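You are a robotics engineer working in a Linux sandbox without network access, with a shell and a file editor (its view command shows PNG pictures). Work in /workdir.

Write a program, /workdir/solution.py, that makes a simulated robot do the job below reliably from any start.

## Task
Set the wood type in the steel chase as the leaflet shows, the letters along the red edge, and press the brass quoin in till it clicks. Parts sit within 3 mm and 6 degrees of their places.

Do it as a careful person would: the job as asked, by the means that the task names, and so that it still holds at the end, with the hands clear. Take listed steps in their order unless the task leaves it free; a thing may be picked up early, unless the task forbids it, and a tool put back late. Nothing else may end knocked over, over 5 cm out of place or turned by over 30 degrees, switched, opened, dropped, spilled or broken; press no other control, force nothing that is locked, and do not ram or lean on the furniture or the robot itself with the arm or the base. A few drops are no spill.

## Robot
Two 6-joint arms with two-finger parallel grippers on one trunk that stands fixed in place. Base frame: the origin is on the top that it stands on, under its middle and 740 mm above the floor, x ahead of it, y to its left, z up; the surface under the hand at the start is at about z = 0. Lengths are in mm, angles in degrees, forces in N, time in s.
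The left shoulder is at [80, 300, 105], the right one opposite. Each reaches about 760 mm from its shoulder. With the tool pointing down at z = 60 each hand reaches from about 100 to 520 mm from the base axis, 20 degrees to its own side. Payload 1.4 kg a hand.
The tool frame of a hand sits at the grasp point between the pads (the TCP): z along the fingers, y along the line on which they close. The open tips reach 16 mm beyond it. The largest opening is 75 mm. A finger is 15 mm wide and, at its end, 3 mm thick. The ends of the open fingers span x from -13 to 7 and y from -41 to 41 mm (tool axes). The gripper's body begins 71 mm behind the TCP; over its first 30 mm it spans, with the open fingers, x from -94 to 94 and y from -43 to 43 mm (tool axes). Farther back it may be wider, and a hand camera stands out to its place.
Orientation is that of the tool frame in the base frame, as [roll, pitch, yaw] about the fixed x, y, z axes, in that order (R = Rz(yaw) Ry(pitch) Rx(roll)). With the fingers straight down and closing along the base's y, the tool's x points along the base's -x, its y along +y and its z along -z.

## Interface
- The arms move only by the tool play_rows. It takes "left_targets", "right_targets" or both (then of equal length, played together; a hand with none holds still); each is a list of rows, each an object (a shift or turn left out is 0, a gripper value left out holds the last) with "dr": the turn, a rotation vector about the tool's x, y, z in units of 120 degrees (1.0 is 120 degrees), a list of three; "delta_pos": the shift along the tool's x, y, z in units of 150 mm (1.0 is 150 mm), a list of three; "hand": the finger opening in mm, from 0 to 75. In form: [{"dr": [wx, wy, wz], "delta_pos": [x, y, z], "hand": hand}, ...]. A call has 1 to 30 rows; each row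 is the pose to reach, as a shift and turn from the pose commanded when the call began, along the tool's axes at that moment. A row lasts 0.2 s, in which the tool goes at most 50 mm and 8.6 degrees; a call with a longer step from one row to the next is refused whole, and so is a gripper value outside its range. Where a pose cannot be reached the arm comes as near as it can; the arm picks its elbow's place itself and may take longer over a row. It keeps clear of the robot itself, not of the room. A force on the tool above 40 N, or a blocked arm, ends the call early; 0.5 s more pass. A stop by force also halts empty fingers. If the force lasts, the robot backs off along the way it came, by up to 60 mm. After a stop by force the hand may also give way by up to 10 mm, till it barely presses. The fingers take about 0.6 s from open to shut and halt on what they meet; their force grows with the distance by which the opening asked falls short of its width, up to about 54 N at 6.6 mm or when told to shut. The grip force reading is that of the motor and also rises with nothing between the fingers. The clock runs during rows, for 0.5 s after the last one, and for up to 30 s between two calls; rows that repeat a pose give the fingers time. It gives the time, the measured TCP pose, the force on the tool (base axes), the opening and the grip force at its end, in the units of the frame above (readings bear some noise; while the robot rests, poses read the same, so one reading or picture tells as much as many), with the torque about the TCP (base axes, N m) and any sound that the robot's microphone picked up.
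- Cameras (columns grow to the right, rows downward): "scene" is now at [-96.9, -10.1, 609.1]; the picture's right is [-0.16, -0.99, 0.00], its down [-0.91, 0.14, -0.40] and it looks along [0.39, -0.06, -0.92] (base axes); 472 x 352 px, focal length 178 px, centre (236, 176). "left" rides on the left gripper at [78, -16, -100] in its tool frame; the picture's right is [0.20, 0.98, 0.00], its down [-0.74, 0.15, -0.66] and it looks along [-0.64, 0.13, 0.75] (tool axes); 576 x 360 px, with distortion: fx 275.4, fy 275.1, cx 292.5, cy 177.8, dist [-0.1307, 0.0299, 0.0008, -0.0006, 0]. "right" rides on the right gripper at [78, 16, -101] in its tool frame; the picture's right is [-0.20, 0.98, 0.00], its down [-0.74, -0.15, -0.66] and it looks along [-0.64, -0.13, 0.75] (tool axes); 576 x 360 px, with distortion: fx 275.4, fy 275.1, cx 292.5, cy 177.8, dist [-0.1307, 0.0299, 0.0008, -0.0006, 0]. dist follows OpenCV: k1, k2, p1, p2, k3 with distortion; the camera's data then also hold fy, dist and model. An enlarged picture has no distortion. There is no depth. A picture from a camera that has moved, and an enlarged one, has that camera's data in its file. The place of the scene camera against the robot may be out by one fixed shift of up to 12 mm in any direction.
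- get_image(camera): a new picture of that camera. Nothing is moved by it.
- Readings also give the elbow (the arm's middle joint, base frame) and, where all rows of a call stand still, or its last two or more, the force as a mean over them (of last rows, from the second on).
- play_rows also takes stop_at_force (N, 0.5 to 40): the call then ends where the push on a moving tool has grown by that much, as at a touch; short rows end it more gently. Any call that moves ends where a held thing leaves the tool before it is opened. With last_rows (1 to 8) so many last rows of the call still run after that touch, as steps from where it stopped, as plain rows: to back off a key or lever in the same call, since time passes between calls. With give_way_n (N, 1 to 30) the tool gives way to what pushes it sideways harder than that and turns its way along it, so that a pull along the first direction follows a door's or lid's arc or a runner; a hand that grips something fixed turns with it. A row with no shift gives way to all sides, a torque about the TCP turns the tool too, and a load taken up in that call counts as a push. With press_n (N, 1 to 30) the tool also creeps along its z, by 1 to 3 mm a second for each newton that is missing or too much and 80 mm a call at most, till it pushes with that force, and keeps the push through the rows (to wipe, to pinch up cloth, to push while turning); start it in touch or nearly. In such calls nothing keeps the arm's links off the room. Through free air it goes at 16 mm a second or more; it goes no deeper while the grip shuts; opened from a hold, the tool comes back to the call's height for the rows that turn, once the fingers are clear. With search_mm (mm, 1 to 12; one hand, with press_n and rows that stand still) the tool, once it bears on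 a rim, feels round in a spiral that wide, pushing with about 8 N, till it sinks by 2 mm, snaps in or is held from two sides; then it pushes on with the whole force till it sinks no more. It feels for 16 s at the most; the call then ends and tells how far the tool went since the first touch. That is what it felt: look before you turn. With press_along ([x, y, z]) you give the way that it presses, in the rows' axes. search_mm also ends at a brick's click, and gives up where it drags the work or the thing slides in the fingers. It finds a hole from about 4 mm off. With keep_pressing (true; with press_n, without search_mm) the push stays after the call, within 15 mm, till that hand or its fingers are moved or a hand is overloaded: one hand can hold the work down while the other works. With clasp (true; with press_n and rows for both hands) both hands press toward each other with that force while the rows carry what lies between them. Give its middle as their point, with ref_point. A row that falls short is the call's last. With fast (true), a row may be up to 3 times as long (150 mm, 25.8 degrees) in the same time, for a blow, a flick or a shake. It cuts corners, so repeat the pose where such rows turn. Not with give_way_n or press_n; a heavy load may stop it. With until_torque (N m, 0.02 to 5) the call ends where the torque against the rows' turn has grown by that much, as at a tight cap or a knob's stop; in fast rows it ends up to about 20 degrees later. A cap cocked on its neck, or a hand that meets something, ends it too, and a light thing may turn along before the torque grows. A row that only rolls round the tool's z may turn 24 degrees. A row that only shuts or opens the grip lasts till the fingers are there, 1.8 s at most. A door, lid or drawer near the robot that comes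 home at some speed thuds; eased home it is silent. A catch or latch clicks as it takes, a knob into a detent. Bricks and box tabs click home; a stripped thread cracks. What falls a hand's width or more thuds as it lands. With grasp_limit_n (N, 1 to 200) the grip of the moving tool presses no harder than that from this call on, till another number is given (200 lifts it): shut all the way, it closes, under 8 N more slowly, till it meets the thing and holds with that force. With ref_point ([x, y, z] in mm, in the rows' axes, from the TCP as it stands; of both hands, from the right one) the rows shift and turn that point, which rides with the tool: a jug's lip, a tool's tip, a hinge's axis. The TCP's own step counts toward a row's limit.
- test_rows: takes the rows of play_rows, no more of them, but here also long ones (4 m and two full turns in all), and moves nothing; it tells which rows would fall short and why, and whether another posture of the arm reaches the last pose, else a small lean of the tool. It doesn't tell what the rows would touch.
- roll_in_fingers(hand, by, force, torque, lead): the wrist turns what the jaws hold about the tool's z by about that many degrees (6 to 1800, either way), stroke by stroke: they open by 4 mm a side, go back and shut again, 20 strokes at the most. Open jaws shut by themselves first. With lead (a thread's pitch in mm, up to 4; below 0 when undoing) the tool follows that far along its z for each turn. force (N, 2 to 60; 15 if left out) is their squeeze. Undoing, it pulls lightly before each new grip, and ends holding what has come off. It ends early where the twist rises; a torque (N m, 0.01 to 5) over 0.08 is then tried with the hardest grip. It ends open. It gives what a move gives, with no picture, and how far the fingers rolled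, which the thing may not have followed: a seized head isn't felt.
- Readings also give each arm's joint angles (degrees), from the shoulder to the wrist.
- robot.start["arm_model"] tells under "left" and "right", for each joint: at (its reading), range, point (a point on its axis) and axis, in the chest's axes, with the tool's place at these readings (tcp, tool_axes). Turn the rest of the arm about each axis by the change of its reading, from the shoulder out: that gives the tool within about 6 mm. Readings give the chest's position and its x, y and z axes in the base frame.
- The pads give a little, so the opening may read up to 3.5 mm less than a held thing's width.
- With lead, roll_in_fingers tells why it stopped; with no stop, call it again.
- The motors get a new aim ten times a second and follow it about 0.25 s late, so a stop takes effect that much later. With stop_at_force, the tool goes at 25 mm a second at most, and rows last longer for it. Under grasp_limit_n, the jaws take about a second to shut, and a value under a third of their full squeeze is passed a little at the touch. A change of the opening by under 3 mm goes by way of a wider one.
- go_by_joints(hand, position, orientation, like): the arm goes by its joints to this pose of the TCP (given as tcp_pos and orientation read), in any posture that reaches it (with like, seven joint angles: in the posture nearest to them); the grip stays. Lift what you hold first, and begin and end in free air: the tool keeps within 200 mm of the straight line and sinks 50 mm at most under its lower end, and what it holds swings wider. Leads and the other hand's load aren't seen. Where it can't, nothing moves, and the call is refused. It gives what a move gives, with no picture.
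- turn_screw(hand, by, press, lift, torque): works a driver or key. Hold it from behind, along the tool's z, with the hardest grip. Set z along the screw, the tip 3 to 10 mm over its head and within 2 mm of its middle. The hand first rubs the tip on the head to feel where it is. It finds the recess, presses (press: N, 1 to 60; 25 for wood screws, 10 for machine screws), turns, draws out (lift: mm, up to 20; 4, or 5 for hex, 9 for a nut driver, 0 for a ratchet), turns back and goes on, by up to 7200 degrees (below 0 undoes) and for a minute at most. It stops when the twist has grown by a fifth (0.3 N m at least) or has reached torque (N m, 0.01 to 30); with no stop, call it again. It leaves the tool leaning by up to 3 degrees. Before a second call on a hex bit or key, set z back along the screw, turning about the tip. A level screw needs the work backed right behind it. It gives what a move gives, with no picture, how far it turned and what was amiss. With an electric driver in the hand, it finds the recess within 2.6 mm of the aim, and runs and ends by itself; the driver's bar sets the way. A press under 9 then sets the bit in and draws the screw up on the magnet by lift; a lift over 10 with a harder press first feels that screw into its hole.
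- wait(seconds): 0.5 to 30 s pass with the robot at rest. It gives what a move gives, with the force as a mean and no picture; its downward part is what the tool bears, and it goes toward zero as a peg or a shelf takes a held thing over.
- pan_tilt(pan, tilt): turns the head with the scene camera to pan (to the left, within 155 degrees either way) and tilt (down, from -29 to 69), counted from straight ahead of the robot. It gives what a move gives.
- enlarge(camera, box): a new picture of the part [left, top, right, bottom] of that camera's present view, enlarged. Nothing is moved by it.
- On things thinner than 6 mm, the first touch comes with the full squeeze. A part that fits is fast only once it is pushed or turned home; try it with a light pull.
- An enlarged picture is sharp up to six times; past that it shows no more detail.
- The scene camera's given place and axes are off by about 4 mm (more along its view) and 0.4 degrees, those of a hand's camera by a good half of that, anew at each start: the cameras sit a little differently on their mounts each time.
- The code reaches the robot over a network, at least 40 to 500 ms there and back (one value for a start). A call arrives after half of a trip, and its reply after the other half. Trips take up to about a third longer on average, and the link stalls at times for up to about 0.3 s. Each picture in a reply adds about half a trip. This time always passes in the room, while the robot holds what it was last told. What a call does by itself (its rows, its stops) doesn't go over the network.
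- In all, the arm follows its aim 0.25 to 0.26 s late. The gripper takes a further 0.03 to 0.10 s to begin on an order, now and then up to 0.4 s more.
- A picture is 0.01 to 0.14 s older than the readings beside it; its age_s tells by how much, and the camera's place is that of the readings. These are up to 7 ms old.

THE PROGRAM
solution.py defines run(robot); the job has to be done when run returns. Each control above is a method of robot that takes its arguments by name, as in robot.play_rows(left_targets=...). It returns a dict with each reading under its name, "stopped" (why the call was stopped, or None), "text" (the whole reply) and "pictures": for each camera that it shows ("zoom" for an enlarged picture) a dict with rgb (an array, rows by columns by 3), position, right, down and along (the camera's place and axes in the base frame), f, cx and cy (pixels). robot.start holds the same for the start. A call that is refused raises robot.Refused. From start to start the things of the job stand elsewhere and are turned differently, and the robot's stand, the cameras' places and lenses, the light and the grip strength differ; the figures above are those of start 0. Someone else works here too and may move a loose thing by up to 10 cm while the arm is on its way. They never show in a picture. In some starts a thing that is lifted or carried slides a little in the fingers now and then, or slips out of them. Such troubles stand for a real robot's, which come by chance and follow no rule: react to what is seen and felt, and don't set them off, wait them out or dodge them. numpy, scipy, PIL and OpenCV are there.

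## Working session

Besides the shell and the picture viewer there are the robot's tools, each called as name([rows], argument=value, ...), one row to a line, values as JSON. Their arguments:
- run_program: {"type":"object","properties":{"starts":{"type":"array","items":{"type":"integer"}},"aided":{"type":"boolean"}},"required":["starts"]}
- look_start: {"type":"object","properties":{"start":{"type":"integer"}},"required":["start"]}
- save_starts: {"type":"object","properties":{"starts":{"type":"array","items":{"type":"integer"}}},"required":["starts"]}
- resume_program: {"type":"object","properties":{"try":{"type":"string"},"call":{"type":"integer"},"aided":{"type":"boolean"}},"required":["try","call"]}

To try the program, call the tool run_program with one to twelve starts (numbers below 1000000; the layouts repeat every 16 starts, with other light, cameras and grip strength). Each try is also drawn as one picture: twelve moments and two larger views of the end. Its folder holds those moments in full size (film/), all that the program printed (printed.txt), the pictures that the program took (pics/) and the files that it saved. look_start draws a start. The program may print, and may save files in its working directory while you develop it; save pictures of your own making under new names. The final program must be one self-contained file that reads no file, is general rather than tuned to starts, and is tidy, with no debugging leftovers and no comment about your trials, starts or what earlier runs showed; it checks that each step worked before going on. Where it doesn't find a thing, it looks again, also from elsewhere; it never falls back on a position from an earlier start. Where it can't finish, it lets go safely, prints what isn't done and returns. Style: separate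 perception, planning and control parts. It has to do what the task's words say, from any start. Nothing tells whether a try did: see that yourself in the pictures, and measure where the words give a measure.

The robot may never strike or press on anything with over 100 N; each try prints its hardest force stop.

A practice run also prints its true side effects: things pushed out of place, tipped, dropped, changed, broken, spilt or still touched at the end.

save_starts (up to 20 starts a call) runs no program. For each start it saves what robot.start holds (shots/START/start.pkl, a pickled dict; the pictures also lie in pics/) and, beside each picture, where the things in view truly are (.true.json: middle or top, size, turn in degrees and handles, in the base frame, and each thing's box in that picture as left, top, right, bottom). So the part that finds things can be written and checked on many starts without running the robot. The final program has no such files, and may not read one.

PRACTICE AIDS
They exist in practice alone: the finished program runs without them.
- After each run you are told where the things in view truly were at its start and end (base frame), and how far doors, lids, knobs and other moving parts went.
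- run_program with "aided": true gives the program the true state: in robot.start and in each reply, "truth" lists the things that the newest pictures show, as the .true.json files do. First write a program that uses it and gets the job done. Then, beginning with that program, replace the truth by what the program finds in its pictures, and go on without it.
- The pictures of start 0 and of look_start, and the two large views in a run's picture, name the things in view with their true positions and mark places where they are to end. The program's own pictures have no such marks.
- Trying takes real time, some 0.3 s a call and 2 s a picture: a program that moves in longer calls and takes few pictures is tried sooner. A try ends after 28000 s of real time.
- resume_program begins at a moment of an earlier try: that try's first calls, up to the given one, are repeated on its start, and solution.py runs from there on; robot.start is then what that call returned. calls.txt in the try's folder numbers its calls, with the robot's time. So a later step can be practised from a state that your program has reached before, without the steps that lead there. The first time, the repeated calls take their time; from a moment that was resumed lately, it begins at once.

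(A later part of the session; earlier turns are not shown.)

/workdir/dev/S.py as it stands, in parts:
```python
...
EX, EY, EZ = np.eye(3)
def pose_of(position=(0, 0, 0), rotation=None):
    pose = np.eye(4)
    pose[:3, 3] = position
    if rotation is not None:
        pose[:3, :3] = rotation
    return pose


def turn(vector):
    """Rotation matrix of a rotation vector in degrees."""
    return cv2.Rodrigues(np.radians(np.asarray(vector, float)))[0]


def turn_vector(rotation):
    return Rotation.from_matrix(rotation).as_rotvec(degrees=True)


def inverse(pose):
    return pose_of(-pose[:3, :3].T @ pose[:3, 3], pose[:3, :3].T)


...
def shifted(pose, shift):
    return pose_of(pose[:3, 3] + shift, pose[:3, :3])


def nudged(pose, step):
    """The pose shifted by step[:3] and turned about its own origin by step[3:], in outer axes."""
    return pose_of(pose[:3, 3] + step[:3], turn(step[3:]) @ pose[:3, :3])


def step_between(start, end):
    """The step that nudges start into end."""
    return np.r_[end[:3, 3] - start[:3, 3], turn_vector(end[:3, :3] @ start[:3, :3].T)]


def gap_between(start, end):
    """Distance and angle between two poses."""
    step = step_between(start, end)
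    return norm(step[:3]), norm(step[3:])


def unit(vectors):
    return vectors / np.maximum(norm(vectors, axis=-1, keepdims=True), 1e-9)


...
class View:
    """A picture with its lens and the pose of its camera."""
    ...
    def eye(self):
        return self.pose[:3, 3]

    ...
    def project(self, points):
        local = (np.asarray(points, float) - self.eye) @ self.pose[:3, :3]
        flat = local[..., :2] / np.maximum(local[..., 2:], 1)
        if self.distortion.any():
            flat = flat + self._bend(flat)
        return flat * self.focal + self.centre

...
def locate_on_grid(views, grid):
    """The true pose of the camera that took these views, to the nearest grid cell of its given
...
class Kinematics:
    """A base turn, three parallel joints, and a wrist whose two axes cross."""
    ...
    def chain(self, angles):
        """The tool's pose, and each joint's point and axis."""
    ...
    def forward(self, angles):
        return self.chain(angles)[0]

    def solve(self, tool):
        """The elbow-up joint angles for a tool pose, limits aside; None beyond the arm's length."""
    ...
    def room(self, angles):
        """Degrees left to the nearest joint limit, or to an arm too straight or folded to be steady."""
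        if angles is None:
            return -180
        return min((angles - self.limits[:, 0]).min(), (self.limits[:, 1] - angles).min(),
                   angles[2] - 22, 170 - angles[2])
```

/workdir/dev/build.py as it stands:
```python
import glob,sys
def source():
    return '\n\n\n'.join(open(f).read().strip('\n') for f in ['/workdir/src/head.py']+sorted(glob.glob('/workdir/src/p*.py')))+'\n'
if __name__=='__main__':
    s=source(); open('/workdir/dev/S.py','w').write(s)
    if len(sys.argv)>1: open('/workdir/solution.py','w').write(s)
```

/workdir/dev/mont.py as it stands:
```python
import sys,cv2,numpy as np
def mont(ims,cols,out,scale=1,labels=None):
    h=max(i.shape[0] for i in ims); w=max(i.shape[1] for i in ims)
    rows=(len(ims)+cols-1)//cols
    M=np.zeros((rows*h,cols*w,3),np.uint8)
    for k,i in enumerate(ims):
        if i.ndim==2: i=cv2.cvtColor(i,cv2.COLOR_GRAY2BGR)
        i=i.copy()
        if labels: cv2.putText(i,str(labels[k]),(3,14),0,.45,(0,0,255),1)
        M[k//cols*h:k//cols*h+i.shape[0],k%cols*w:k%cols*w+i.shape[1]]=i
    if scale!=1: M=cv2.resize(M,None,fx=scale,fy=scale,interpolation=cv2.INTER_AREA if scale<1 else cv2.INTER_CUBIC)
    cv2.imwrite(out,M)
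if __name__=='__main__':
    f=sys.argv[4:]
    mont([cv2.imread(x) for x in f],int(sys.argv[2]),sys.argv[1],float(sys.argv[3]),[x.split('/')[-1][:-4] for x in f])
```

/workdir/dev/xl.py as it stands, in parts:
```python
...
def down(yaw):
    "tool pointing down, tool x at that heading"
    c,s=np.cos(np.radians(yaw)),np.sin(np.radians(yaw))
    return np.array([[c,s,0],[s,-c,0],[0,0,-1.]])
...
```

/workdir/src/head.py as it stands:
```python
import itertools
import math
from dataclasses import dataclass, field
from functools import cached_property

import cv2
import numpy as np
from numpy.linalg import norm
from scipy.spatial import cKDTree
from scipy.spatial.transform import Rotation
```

run_program(starts=[15], aided=true)

```text
start 15: the program crashed; ended at 93 s after 95 calls; force stops 0; side effects: none; picture: runs/007_start15/film.png
truly, at the start (base frame, mm): letter y block middle [293.0, -303.0, 18.0], turned 64.0 degrees; letter k block middle [160.0, 166.0, 17.0], turned -41.0 degrees; letter o block middle [267.0, 106.0, 18.0], turned 4.0 degrees; letter o block middle [422.0, 91.0, 18.0], turned 81.0 degrees; letter p block middle [256.0, 380.0, 18.0], turned 132.0 degrees; letter s block middle [419.0, 33.0, 18.0], turned -45.0 degrees; bat block middle [131.0, 12.0, 12.0], turned -128.0 degrees; word block middle [169.0, 285.0, 18.0], turned 174.0 degrees; pumpkin block middle [125.0, -143.0, 12.0], turned -144.0 degrees; spacing strip middle [329.0, 267.0, 15.0], turned 98.0 degrees; spacing strip middle [256.0, -167.0, 15.0], turned 71.0 degrees; spring quoin middle [400.0, 228.0, 16.0], turned -87.0 degrees; type project board middle [315.0, -5.0, 3.0], turned -90.0 degrees; type leaflet middle [592.0, 20.0, 133.0],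 turned -89.0 degrees; steel chase middle [265.0, -5.0, 12.0], turned -90.0 degrees
truly, at the end (base frame, mm): letter y block middle [293.0, -303.0, 18.0], turned 64.0 degrees; letter k block middle [160.0, 166.0, 17.0], turned -41.0 degrees; letter o block middle [267.0, 106.0, 18.0], turned 4.0 degrees; letter o block middle [422.0, 91.0, 18.0], turned 81.0 degrees; letter s block middle [419.0, 33.0, 18.0], turned -45.0 degrees; bat block middle [131.0, 12.0, 12.0], turned -128.0 degrees; word block middle [169.0, 285.0, 18.0], turned 174.0 degrees; pumpkin block middle [125.0, -143.0, 12.0], turned -144.0 degrees; spacing strip middle [329.0, 267.0, 15.0], turned 98.0 degrees; spacing strip middle [256.0, -167.0, 15.0], turned 71.0 degrees; spring quoin middle [400.0, 228.0, 16.0], turned -87.0 degrees; type project board middle [315.0, -5.0, 3.0], turned -90.0 degrees; type leaflet middle [592.0, 20.0, 133.0], turned -89.0 degrees; steel chase middle [265.0, -5.0, 12.0], turned -90.0 degrees
Traceback (most recent call last):
  File "solution.py", line 27, in run
    x.goj(h,P[:3,3]+[0,0,50],P[:3,:3]); x.move(h,P[:3,3])
    ~~~~~^^^^^^^^^^^^^^^^^^^^^^^^^^^^^
  File "/workdir/dev/xl.py", line 16, in goj
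    r=s.r.go_by_joints(hand=h,position=[float(x) for x in p],orientation=[float(x) for x in Ro.from_matrix(R).as_euler('xyz',degrees=True)])
Refused: it found no way there; nothing moved
```

```bash
cd /workdir; d=$(ls -d runs/* | tail -1); python3 dev/mont.py pics/a.png 6 0.56 $d/pics/*zoom.png
```

```text
(no output)
```

View /workdir/pics/a.png

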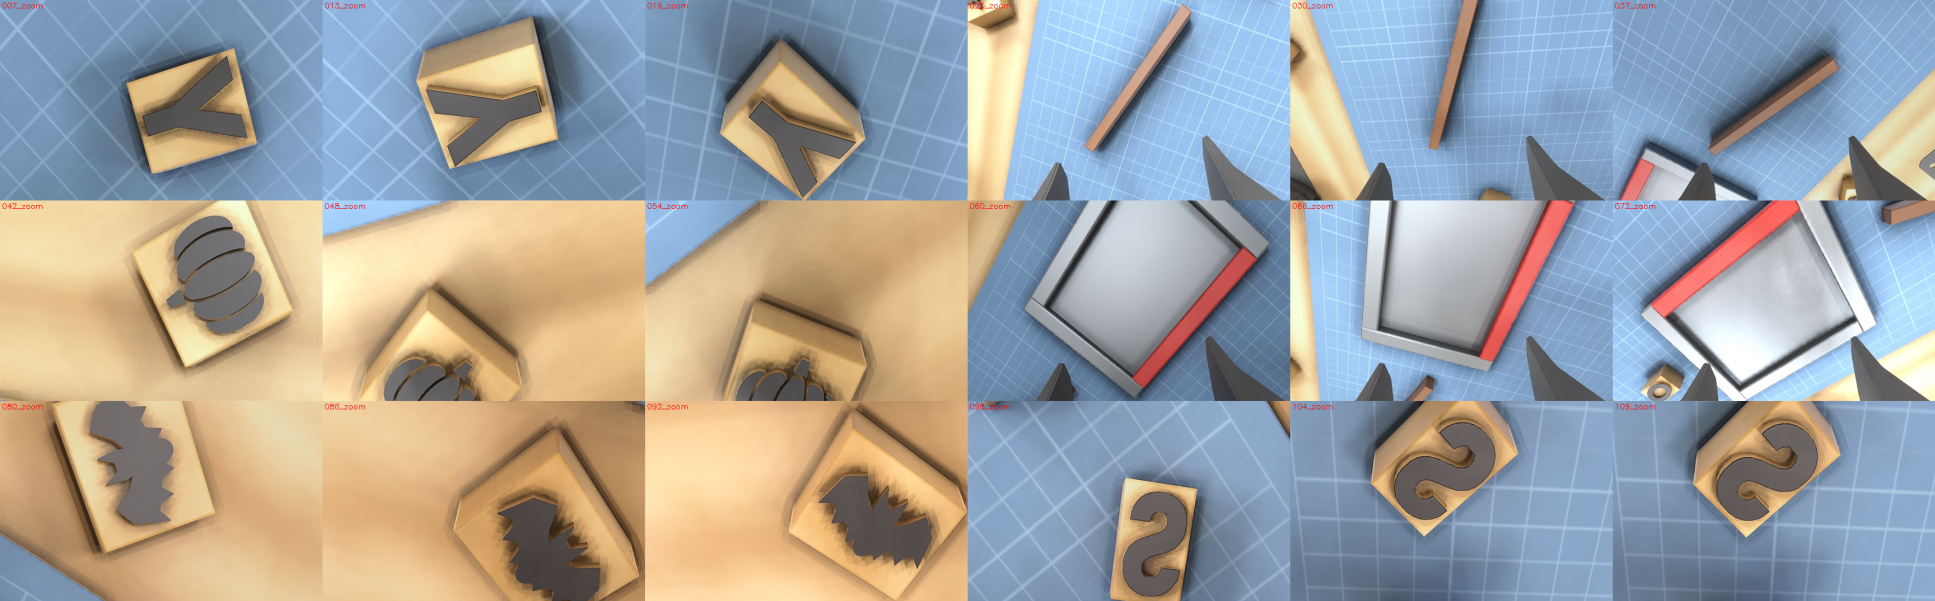

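```bash
cd /workdir/src; cat > p7_arm.py <<'E'
# ======================================================================================
# Control: one arm
# ======================================================================================

DEAD_BAND = np.array([0.28, 0.6, 0.6, 0.35, 0.33, 0.48])   # degrees that each joint trails by, at first


class Trouble(Exception):
    """A step didn't go as planned."""


class ArmModel:
    """Learns from located pictures where the tool truly is at given joint readings."""

    PRIOR = [1] * 3 + [2.5] * 3 + [0.1, 0.2, 0.6, 0.6] + [9] * 3 + [0.7] * 2 + [0.5] * 3 + [0.3] * 3 + [0.12] * 6
    SAG = [0, 0, 1.2, 1.2]
    NOISE = np.array([0.6, 0.6, 0.4, 0.12, 0.12, 0.15])

    def __init__(self, kinematics):
        self.kinematics = kinematics
        self.weights = np.r_[np.zeros(6), self.SAG, np.zeros(17)]
        self.doubt = np.diag(np.square(self.PRIOR))
        self.last_fix = None

    def _causes(self, angles, senses):
        """What offsets, sag, the base's seat, the camera's seat and play do to the tool."""
        tool, points, axes = self.kinematics.chain(angles)
        tcp = tool[:3, 3]
        joints = np.vstack([np.radians(np.cross(axes, tcp - points)).T, axes.T])
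        wrist = points[5] + axes[5] * ((points[4] - points[5]) @ axes[5])
        masses = ((1.2, points[1:3].mean(0), 1), (1.0, points[2:4].mean(0), 2), (0.4, points[3], 2),
                  (0.7, wrist, 3), (0.7, wrist + 75 * tool[:3, 2], 5))
        torques = [sum(-9.81e-3 * mass * np.cross(at - points[j], EZ) @ axes[j]
                       for mass, at, link in masses if link >= j) for j in range(1, 5)]
        base_tilt = np.vstack([np.radians(np.cross([EX, EY], tcp - points[0])).T, np.eye(3, 2)])
        return np.hstack([joints, joints[:, 1:5] * torques, np.eye(6, 3), base_tilt,
                          np.kron(np.eye(2), tool[:3, :3]), joints * senses])

    def error(self, angles, senses):
        """The step from the pose that is read to the true one."""
        step = self._causes(angles, senses) @ self.weights
        if self.last_fix:
            there, left_over = self.last_fix
            step = step + left_over * math.exp(-(norm(angles - there) / 30) ** 2)
        return step

    def error_doubt(self, angles, senses):
        causes = self._causes(angles, senses)
        return causes @ self.doubt @ causes.T + np.diag(self.NOISE ** 2)

    def learn(self, angles, senses, step, anchored):
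        """Takes in a measured error; its x and y count only where the grid cell is beyond doubt."""
        used = slice(0 if anchored else 2, 6)
        causes = self._causes(angles, senses)
        gain = self.doubt @ causes[used].T @ np.linalg.inv(self.error_doubt(angles, senses)[used, used])
        self.weights = self.weights + gain @ (step - causes @ self.weights)[used]
        self.doubt = self.doubt - gain @ causes[used] @ self.doubt
        self.last_fix = angles, step - causes @ self.weights


class Arm:
    """Moves one hand to true poses, leading each joint by what its friction holds back."""

    def __init__(self, robot, side):
        start = robot.start
        self.robot, self.side = robot, side
        chest = pose_of(start["chest position"], np.array(start["chest axes"]).T)
        self.kinematics = Kinematics(start["arm_model"][side], chest)
        self.model = ArmModel(self.kinematics)
        self.lead = {1: DEAD_BAND.copy(), -1: DEAD_BAND.copy()}
        self.senses = np.zeros(6)
        self._take(start)
        self.given_mount = inverse(self.reading) @ View(start["pictures"][side]).pose
        self.mount = self.given_mount
        self.command = None

    def _take(self, reply):
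        rotation = Rotation.from_euler("xyz", reply[self.side + "_orientation"], degrees=True)
        self.reading = pose_of(reply[self.side + "_tcp_pos"], rotation.as_matrix())
        self.opening = reply[self.side + "_opening"]
        self.force = np.array(reply[self.side + "_ft_force"])
        self.reply = reply

    def _angles_of(self, reading):
        angles = self.kinematics.solve(reading)
        if angles is None:
            raise Trouble(f"a pose is out of the {self.side} arm's reach")
        return angles

    @property
    def angles(self):
        return self._angles_of(self.reading)

    @property
    def pose(self):
        """Where the tool truly is, as well as is known."""
        return nudged(self.reading, self.model.error(self.angles, self.senses))

    def angles_for(self, target):
        """The joint readings at which the tool truly is at the target."""
        angles = self._angles_of(target)
        for _ in range(2):
            error = self.model.error(angles, self.senses)
            angles = self._angles_of(nudged(target, -error))
        return angles

    def sync(self):
        """Makes the robot's commanded pose known again, by sending it to where it is."""
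        orientation = Rotation.from_matrix(self.reading[:3, :3]).as_euler("xyz", degrees=True)
        command = self.reading
        try:
            self._take(self.robot.go_by_joints(hand=self.side, position=command[:3, 3].tolist(),
                                               orientation=orientation.tolist()))
        except self.robot.Refused:
            pass
        self.command = command

    def _rows(self, commands, opening=None):
        rows = []
        for command in commands:
            local = inverse(self.command) @ command
            rows.append({"delta_pos": (local[:3, 3] / 150).tolist(),
                         "dr": (turn_vector(local[:3, :3]) / 120).tolist()})
            if opening is not None:
                rows[-1]["hand"] = float(opening)
        return {self.side + "_targets": rows}

    def play(self, commands, opening=None, **options):
        """Plays commanded poses as they are; gives the reason where the robot stopped early."""
        for first in range(0, len(commands), 30):
            batch = commands[first:first + 30]
            try:
                self._take(self.robot.play_rows(**self._rows(batch, opening), **options))
            except self.robot.Refused as refusal:
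                raise Trouble(f"a move was refused: {refusal}") from refusal
            self.command = batch[-1]
            if self.reply["stopped"]:
                self.sync()
                return self.reply["stopped"]
        return None

    def run_joints(self, path, free=True, opening=None):
        """Goes through joint angles, then eases off so that nothing creeps on."""
        start = previous = self.angles
        sense, commands = np.zeros(6), []
        for angles in path:
            sense = np.clip(sense + (angles - previous) / 0.04, -1, 1)
            self.senses = np.clip(self.senses + (angles - previous) / 0.1, -1, 1)
            lead = sense * np.where(sense > 0, self.lead[1], self.lead[-1])
            commands.append(self.kinematics.forward(angles + lead))
            previous = angles
        stopped = self.play(commands + commands[-1:] * HOLD + [self.kinematics.forward(path[-1])], opening)
        if stopped:
            raise Trouble(f"the {self.side} arm was stopped: {stopped}")
        if free:
            short = np.clip((path[-1] - self.angles) * sense, -0.2, 0.2)
            for way, lead in self.lead.items():
                lead += 0.4 * short * (sense == way) * (np.abs(path[-1] - start) < 12)
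                np.clip(lead, 0.4 * DEAD_BAND, 2.2 * DEAD_BAND, out=lead)

    def glide(self, target, pace=12, free=True, opening=None):
        """Goes straight to a true pose, at pace mm a row."""
        start = self.reading
        step = step_between(start, self.kinematics.forward(self.angles_for(target)))
        count = math.ceil(max(norm(step[:3]) / pace, norm(step[3:]) / min(pace / 2, 6), 1))
        self.run_joints([self._angles_of(nudged(start, step * k / count)) for k in range(1, count + 1)],
                        free, opening)

    def settle(self, target, tolerance=0.4, pace=12):
        """Goes to a true pose and trims what is left."""
        self.glide(target, pace)
        for _ in range(5):
            distance, angle = gap_between(self.pose, target)
            if distance < tolerance and angle < max(0.4, tolerance):
                break
            self.glide(target, pace)

    def travel(self, target, opening=None):
        """Swings to a true pose by the joints, with the height changing evenly."""
        self.run_joints(self.kinematics.sweep(self.angles, self.angles_for(target)), opening=opening)

    def grip(self, opening, **options):
        self.play([self.command], opening, **options)

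    def view(self, box=None):
        """A picture by this hand's camera, posed where the camera is thought to be."""
        if box is None:
            view = View(self.robot.get_image(camera=self.side)["pictures"][self.side])
        else:
            view = View(self.robot.enlarge(camera=self.side, box=[int(b) for b in box])["pictures"]["zoom"])
        self.reading = view.pose @ inverse(self.given_mount)
        view.pose = self.pose @ self.mount
        return view

    def fix(self, camera, anchored):
        """Takes in where the camera truly was for its last picture."""
        self.model.learn(self.angles, self.senses, step_between(self.reading, camera @ inverse(self.mount)), anchored)


HOLD = 2
E
cat >> p5_kinematics.py <<'E'

    def sweep(self, start, end):
        """Joint angles, a row apart, of a swing in which the tool's height changes evenly."""
        heights = self.forward(start)[2, 3], self.forward(end)[2, 3]
        probes = [self.forward(start + (end - start) * k / 8) for k in range(9)]
        rates = np.max([gap_between(a, b) for a, b in zip(probes, probes[1:])], 0) * 8
        count = math.ceil(max(rates[0] / 36, rates[1] / 6.3, 1))
        path = []
        for share in np.interp(np.arange(1, count + 3), [0, 2, count, count + 2], [0, 1 / count, 1 - 1 / count, 1]) \
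                if count > 2 else np.arange(1, count + 1) / count:
            angles = start + (end - start) * share
            tool = self.forward(angles)
            tool[2, 3] = heights[0] + (heights[1] - heights[0]) * share
            level = self.solve(tool)
            path.append(angles if level is None else level)
        return path
E
cd ..; python3 dev/build.py; cat > solution.py <<'E'
import sys,os,time,pickle
sys.path.insert(0,'/workdir/dev')
from xl import down
import S
from S import *
def run(robot):
    st=robot.start; rng=np.random.default_rng(0); log=[]
    T=st['truth']; T=T['things'] if isinstance(T,dict) else T
    A={h:Arm(robot,h) for h in ('left','right')}
    for a in A.values(): a.sync()
    y0=[t for t in T if 'board' in t['name']][0]['centre'][1]; G=pose_of([315,y0,6])
    a=A['right']; P=pose_of([295,-140,80],down(-90)); a.travel(P)
    for hold in (0,1,2,4):
        S.HOLD=hold; E=[]
        for i in range(10):
            Q=shifted(P,rng.normal(0,[2,2,5])); e=[]
            for k in range(3): a.glide(Q); e.append(gap_between(a.pose,Q))
            E.append(e)
        p=a.pose; a._take(robot.wait(seconds=2))
        print('hold',hold,'rms',np.sqrt(np.mean(np.square(E[3:]),0)).round(2).tolist(),'max',np.max(E[3:],0)[:,0].round(2),'drift',np.round(gap_between(p,a.pose),2),a.lead[1].round(2),a.lead[-1].round(2))
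    S.HOLD=1; last='right'
    for t in sorted(T,key=lambda t:t['centre'][1]):
        if 'board' in t['name'] or 'leaflet' in t['name']: continue
        c=np.array(t['centre'])+[0,0,8]; h='left' if c[1]>0 else 'right'; a=A[h]
        if last!=h: A[last].travel(pose_of([330,-330,130],down(180)))
        last=h; big=t['size'][0]>100; opts=[]
        for pitch in (-25,0):
            o=[]
            for yaw in range(0,360,20):
                R=down(yaw)@turn([0,-pitch,0]); cam=pose_of((0,0,0),R)@a.mount
                d=cam[:3,:3]@unit(np.array([0,-.36,1])); P=pose_of(c-d*(210 if big else 160)-cam[:3,3],R)
                P[2,3]=max(P[2,3],62); q=a.kinematics.solve(P)
                if a.kinematics.room(q)>9 and q[2]<130 and abs(q[5])<100 and P[0,3]-P[0,0]*100<470 and P[0,3]+P[0,0]*100<480: o.append((q[5],yaw,P))
            o=[x[2] for x in sorted(o)]
            opts+= [o[len(o)//2]] if pitch and o else [o[0],o[-1]] if o else []
        for P in opts:
            a.travel(P); v=a.view(); C=locate_on_grid([v],G)
            if C is not None: a.fix(C,False); v.pose=C
            u=v.project(c); w=170 if big else 88
            b=np.array([u[0]-w,u[1]-w*.625,u[0]+w,u[1]+w*.625]); b[[1,3]]-=min(b[1],0); z=a.view(b)
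            log.append((t,v,z,C is not None))
        pickle.dump(log,open('log.pkl','wb'))
    a=A['right']; a.travel(pose_of([250,-300,100],down(-90)))
    for r,yaw in ((91,-90),(91,90),(91,180),(110,180),(140,180),(70,-90)):
        q=[pose_of([60+r,-300,z],down(yaw)) for z in (80,30)]; mid=a.kinematics.forward((a.angles+a.kinematics.solve(q[0]))/2)
        o=robot.test_rows(**a._rows([mid]+q)); print(r,yaw,a.kinematics.solve(q[1]).round(),{k:v for k,v in o.items() if k not in('truth','text')},o['text'][:300])
E
```

```text
(no output)
```

run_program(starts=[3], aided=true)

```text
start 3: the program ran to its end; ended at 491 s after 271 calls; force stops 0; side effects: none; picture: runs/008_start3/film.png
truly, at the start (base frame, mm): letter y block middle [292.0, -177.0, 18.0], turned -9.0 degrees; letter k block middle [211.0, 257.0, 18.0], turned 167.0 degrees; letter o block middle [382.0, -312.0, 18.0], turned -150.0 degrees; letter o block middle [367.0, 46.0, 18.0], turned 156.0 degrees; letter p block middle [296.0, 404.0, 15.0], turned 152.0 degrees; letter s block middle [386.0, -193.0, 18.0], turned -127.0 degrees; bat block middle [442.0, -229.0, 18.0], turned -83.0 degrees; word block middle [252.0, 172.0, 18.0], turned 63.0 degrees; pumpkin block middle [147.0, -1.0, 15.0], turned -41.0 degrees; spacing strip middle [403.0, 197.0, 15.0], turned 2.0 degrees; spacing strip middle [142.0, -193.0, 12.0], turned -67.0 degrees; spring quoin middle [234.0, 330.0, 16.0], turned 16.0 degrees; type project board middle [315.0, -5.0, 3.0], turned -90.0 degrees; steel chase middle [265.0, -5.0, 12.0], turned -90.0 degrees; type leaflet middle [582.0, 1.0, 133.0], turned -89.0 degrees
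truly, at the end (base frame, mm): letter y block middle [292.0, -177.0, 18.0], turned -9.0 degrees; letter k block middle [211.0, 257.0, 18.0], turned 167.0 degrees; letter o block middle [382.0, -312.0, 18.0], turned -150.0 degrees; letter o block middle [367.0, 46.0, 18.0], turned 156.0 degrees; letter p block middle [296.0, 404.0, 15.0], turned 152.0 degrees; letter s block middle [386.0, -193.0, 18.0], turned -127.0 degrees; bat block middle [442.0, -229.0, 18.0], turned -83.0 degrees; word block middle [252.0, 172.0, 18.0], turned 63.0 degrees; pumpkin block middle [147.0, -1.0, 15.0], turned -41.0 degrees; spacing strip middle [403.0, 197.0, 15.0], turned 2.0 degrees; spacing strip middle [142.0, -193.0, 12.0], turned -67.0 degrees; spring quoin middle [234.0, 330.0, 16.0], turned 16.0 degrees; steel chase middle [265.0, -5.0, 12.0], turned -90.0 degrees; type project board middle [315.0, -5.0, 3.0], turned -90.0 degrees; type leaflet middle [582.0, 1.0, 133.0], turned -89.0 degrees
pped': None, 'right hand would fall short': "row 1, 2, 3 (row 1: the arm would meet the robot's body; short by 8.0 mm and 8.0 degrees; no clear posture reaches the last pose from here)", 'pictures': {}} right hand would fall short: row 1, 2, 3 (row 1: the arm would meet the robot's body; short by 8.0 mm and 8.0 degrees; no clear posture reaches the last pose from here)
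91 180 [ -0. -29. 148.  61.  90.  -0.] {'stopped': None, 'right hand would fall short': "row 2, 3 (row 2: the arm would meet the robot's body; short by 25.0 mm and 24.0 degrees; no clear posture reaches the last pose from here; it does with the tool turned by [-21.0, 21.0, 0.0] degrees about the base axes)", 'pictures': {}} right hand would fall short: row 2, 3 (row 2: the arm would meet the robot's body; short by 25.0 mm and 24.0 degrees; no clear posture reaches the last pose from here; it does with the tool turned by [-21.0, 21.0, 0.0] degrees about the base axes)
110 180 [ -0. -24. 145.  59.  90.  -0.] {'stopped': None, 'right hand would fall short': "row 2, 3 (row 2: the arm would meet the robot's body; short by 14.0 mm and 16.0 degrees; no clear posture reaches the last pose from here; it does with the tool turned by [-21.0, 21.0, 0.0] degrees about the base axes)", 'pictures': {}} right hand would fall short: row 2, 3 (row 2: the arm would meet the robot's body; short by 14.0 mm and 16.0 degrees; no clear posture reaches the last pose from here; it does with the tool turned by [-21.0, 21.0, 0.0] degrees about the base axes)
140 180 [ -0. -16. 140.  56.  90.  -0.] {'stopped': None, 'right hand would fall short': "row 3 (row 3: the arm would meet the robot's body; short by 36.0 mm and 0.0 degrees; no clear posture reaches the last pose from here; it does with the tool turned by [-11.0, 11.0, 0.0] degrees about the base axes)", 'pictures': {}} right hand would fall short: row 3 (row 3: the arm would meet the robot's body; short by 36.0 mm and 0.0 degrees; no clear posture reaches the last pose from here; it does with the tool turned by [-11.0, 11.0, 0.0] degrees about the base axes)
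70 -90 [ 32. -46. 154.  72.  90. -58.] {'stopped': None, 'right hand would fall short': "row 2, 3 (row 2: the arm would meet the robot's body; short by 48.0 mm and 0.0 degrees; no clear posture reaches the last pose from here)", 'pictures': {}} right hand would fall short: row 2, 3 (row 2: the arm would meet the robot's body; short by 48.0 mm and 0.0 degrees; no clear posture reaches the last pose from here)
```

```bash
cd /workdir; d=$(ls -d runs/* | tail -1); head -5 $d/printed.txt; python3 dev/mont.py pics/a.png 6 0.5 $d/pics/*zoom.png
```

```text
hold 0 rms [[1.45, 0.14], [0.88, 0.16], [0.8, 0.19]] max [1.88 1.38 1.51] drift [0.32 0.1 ] [0.59 0.84 0.7  0.7  0.43 0.48] [0.31 1.18 0.91 0.46 0.33 0.43]
hold 1 rms [[1.18, 0.22], [1.03, 0.18], [0.77, 0.18]] max [1.75 1.6  1.18] drift [0.14 0.1 ] [0.62 0.53 0.54 0.29 0.36 0.3 ] [0.48 0.86 0.55 0.42 0.24 0.4 ]
hold 2 rms [[1.03, 0.16], [1.04, 0.19], [0.81, 0.2]] max [1.55 1.71 1.36] drift [0.24 0.  ] [0.51 0.77 0.46 0.36 0.41 0.32] [0.55 0.83 0.72 0.31 0.25 0.29]
hold 4 rms [[0.74, 0.19], [0.87, 0.16], [0.86, 0.2]] max [0.91 1.59 1.45] drift [0.1 0. ] [0.41 0.59 0.44 0.28 0.25 0.25] [0.53 0.81 0.58 0.36 0.23 0.39]
91 -90 [ 26. -40. 152.  67.  90. -64.] {'stopped': None, 'right hand would fall short': "row 2, 3 (row 2: the arm would meet the robot's body; short by 29.0 mm and 0.0 degrees; no clear posture reaches the last pose from here)", 'pictures': {}} right hand would fall short: row 2, 3 (row 2: the arm would meet the robot's body; short by 29.0 mm and 0.0 degrees; no clear posture reaches the last pose from here)
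```

View /workdir/pics/a.png

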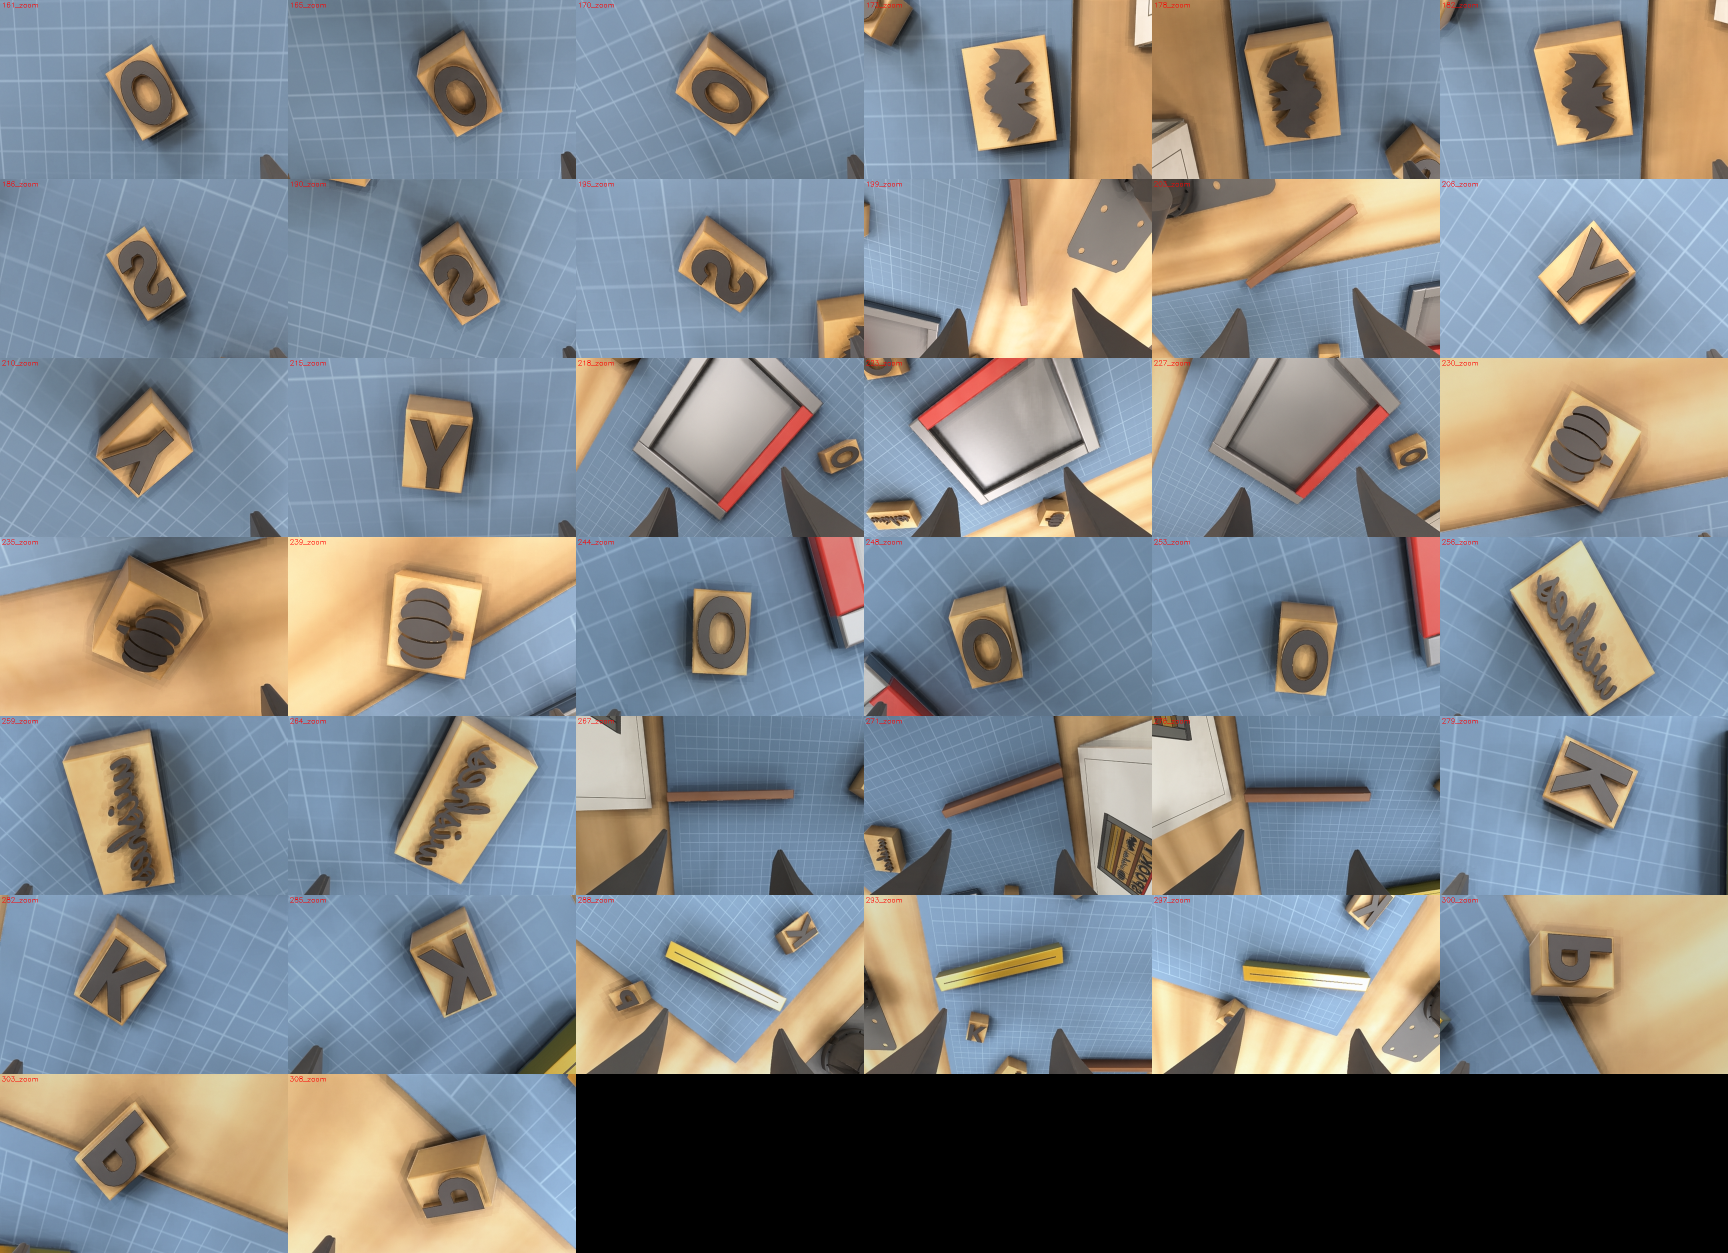

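```bash
cd /workdir; ls -la . src dev; wc -l src/* dev/*.py
```

```text
.:
total 40
drwxr-xr-x  8 agent agent 4096 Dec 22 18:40 .
drwxr-xr-x 22 root  root  4096 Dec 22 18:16 ..
drwxr-xr-x  3 agent agent 4096 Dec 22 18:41 dev
drwxr-xr-x  2 agent agent 4096 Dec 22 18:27 pics
drwxr-xr-x 11 agent agent 4096 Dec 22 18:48 runs
drwxr-xr-x 18 agent agent 4096 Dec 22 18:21 shots
-rw-r--r--  1 agent agent 2717 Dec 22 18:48 solution.py
drwxr-xr-x  2 agent agent 4096 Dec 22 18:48 src
drwxr-xr-x  3 agent agent 4096 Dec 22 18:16 start0

dev:
total 58756
drwxr-xr-x 3 agent agent     4096 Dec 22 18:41 .
drwxr-xr-x 8 agent agent     4096 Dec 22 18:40 ..
-rw-r--r-- 1 agent agent    24820 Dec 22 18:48 S.py
drwxr-xr-x 2 agent agent     4096 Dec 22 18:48 __pycache__
-rw-r--r-- 1 agent agent      308 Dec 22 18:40 build.py
-rw-r--r-- 1 agent agent 59928600 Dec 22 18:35 cal.pkl
-rw-r--r-- 1 agent agent   131454 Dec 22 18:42 cal2.pkl
-rw-r--r-- 1 agent agent      705 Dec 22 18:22 dev_montage.py
-rw-r--r-- 1 agent agent     4274 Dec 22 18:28 g0.py
-rw-r--r-- 1 agent agent      969 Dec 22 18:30 kin.py
-rw-r--r-- 1 agent agent      774 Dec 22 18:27 mont.py
-rw-r--r-- 1 agent agent      530 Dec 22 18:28 t1.py
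-rw-r--r-- 1 agent agent      992 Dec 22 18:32 t2.py
-rw-r--r-- 1 agent agent     1358 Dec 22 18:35 t3.py
-rw-r--r-- 1 agent agent      943 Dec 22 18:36 t4.py
-rw-r--r-- 1 agent agent      452 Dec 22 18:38 t5.py
-rw-r--r-- 1 agent agent     2267 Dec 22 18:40 t6.py
-rw-r--r-- 1 agent agent      999 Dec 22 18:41 t7.py
-rw-r--r-- 1 agent agent     2383 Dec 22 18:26 xl.py

src:
total 52
drwxr-xr-x 2 agent agent 4096 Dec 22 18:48 .
drwxr-xr-x 8 agent agent 4096 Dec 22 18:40 ..
-rw-r--r-- 1 agent agent  248 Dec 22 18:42 head.py
-rw-r--r-- 1 agent agent 2336 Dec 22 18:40 p0_geometry.py
-rw-r--r-- 1 agent agent   12 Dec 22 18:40 p1_things.py
-rw-r--r-- 1 agent agent 8710 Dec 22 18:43 p2_view.py
-rw-r--r-- 1 agent agent 4201 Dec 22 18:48 p5_kinematics.py
-rw-r--r-- 1 agent agent 9303 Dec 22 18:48 p7_arm.py
   10 src/head.py
   76 src/p0_geometry.py
    1 src/p1_things.py
  168 src/p2_view.py
   77 src/p5_kinematics.py
  200 src/p7_arm.py
  542 dev/S.py
    6 dev/build.py
   12 dev/dev_montage.py
   75 dev/g0.py
   20 dev/kin.py
   15 dev/mont.py
   10 dev/t1.py
   22 dev/t2.py
   22 dev/t3.py
   15 dev/t4.py
   11 dev/t5.py
   38 dev/t6.py
   17 dev/t7.py
   37 dev/xl.py
 1374 total
```

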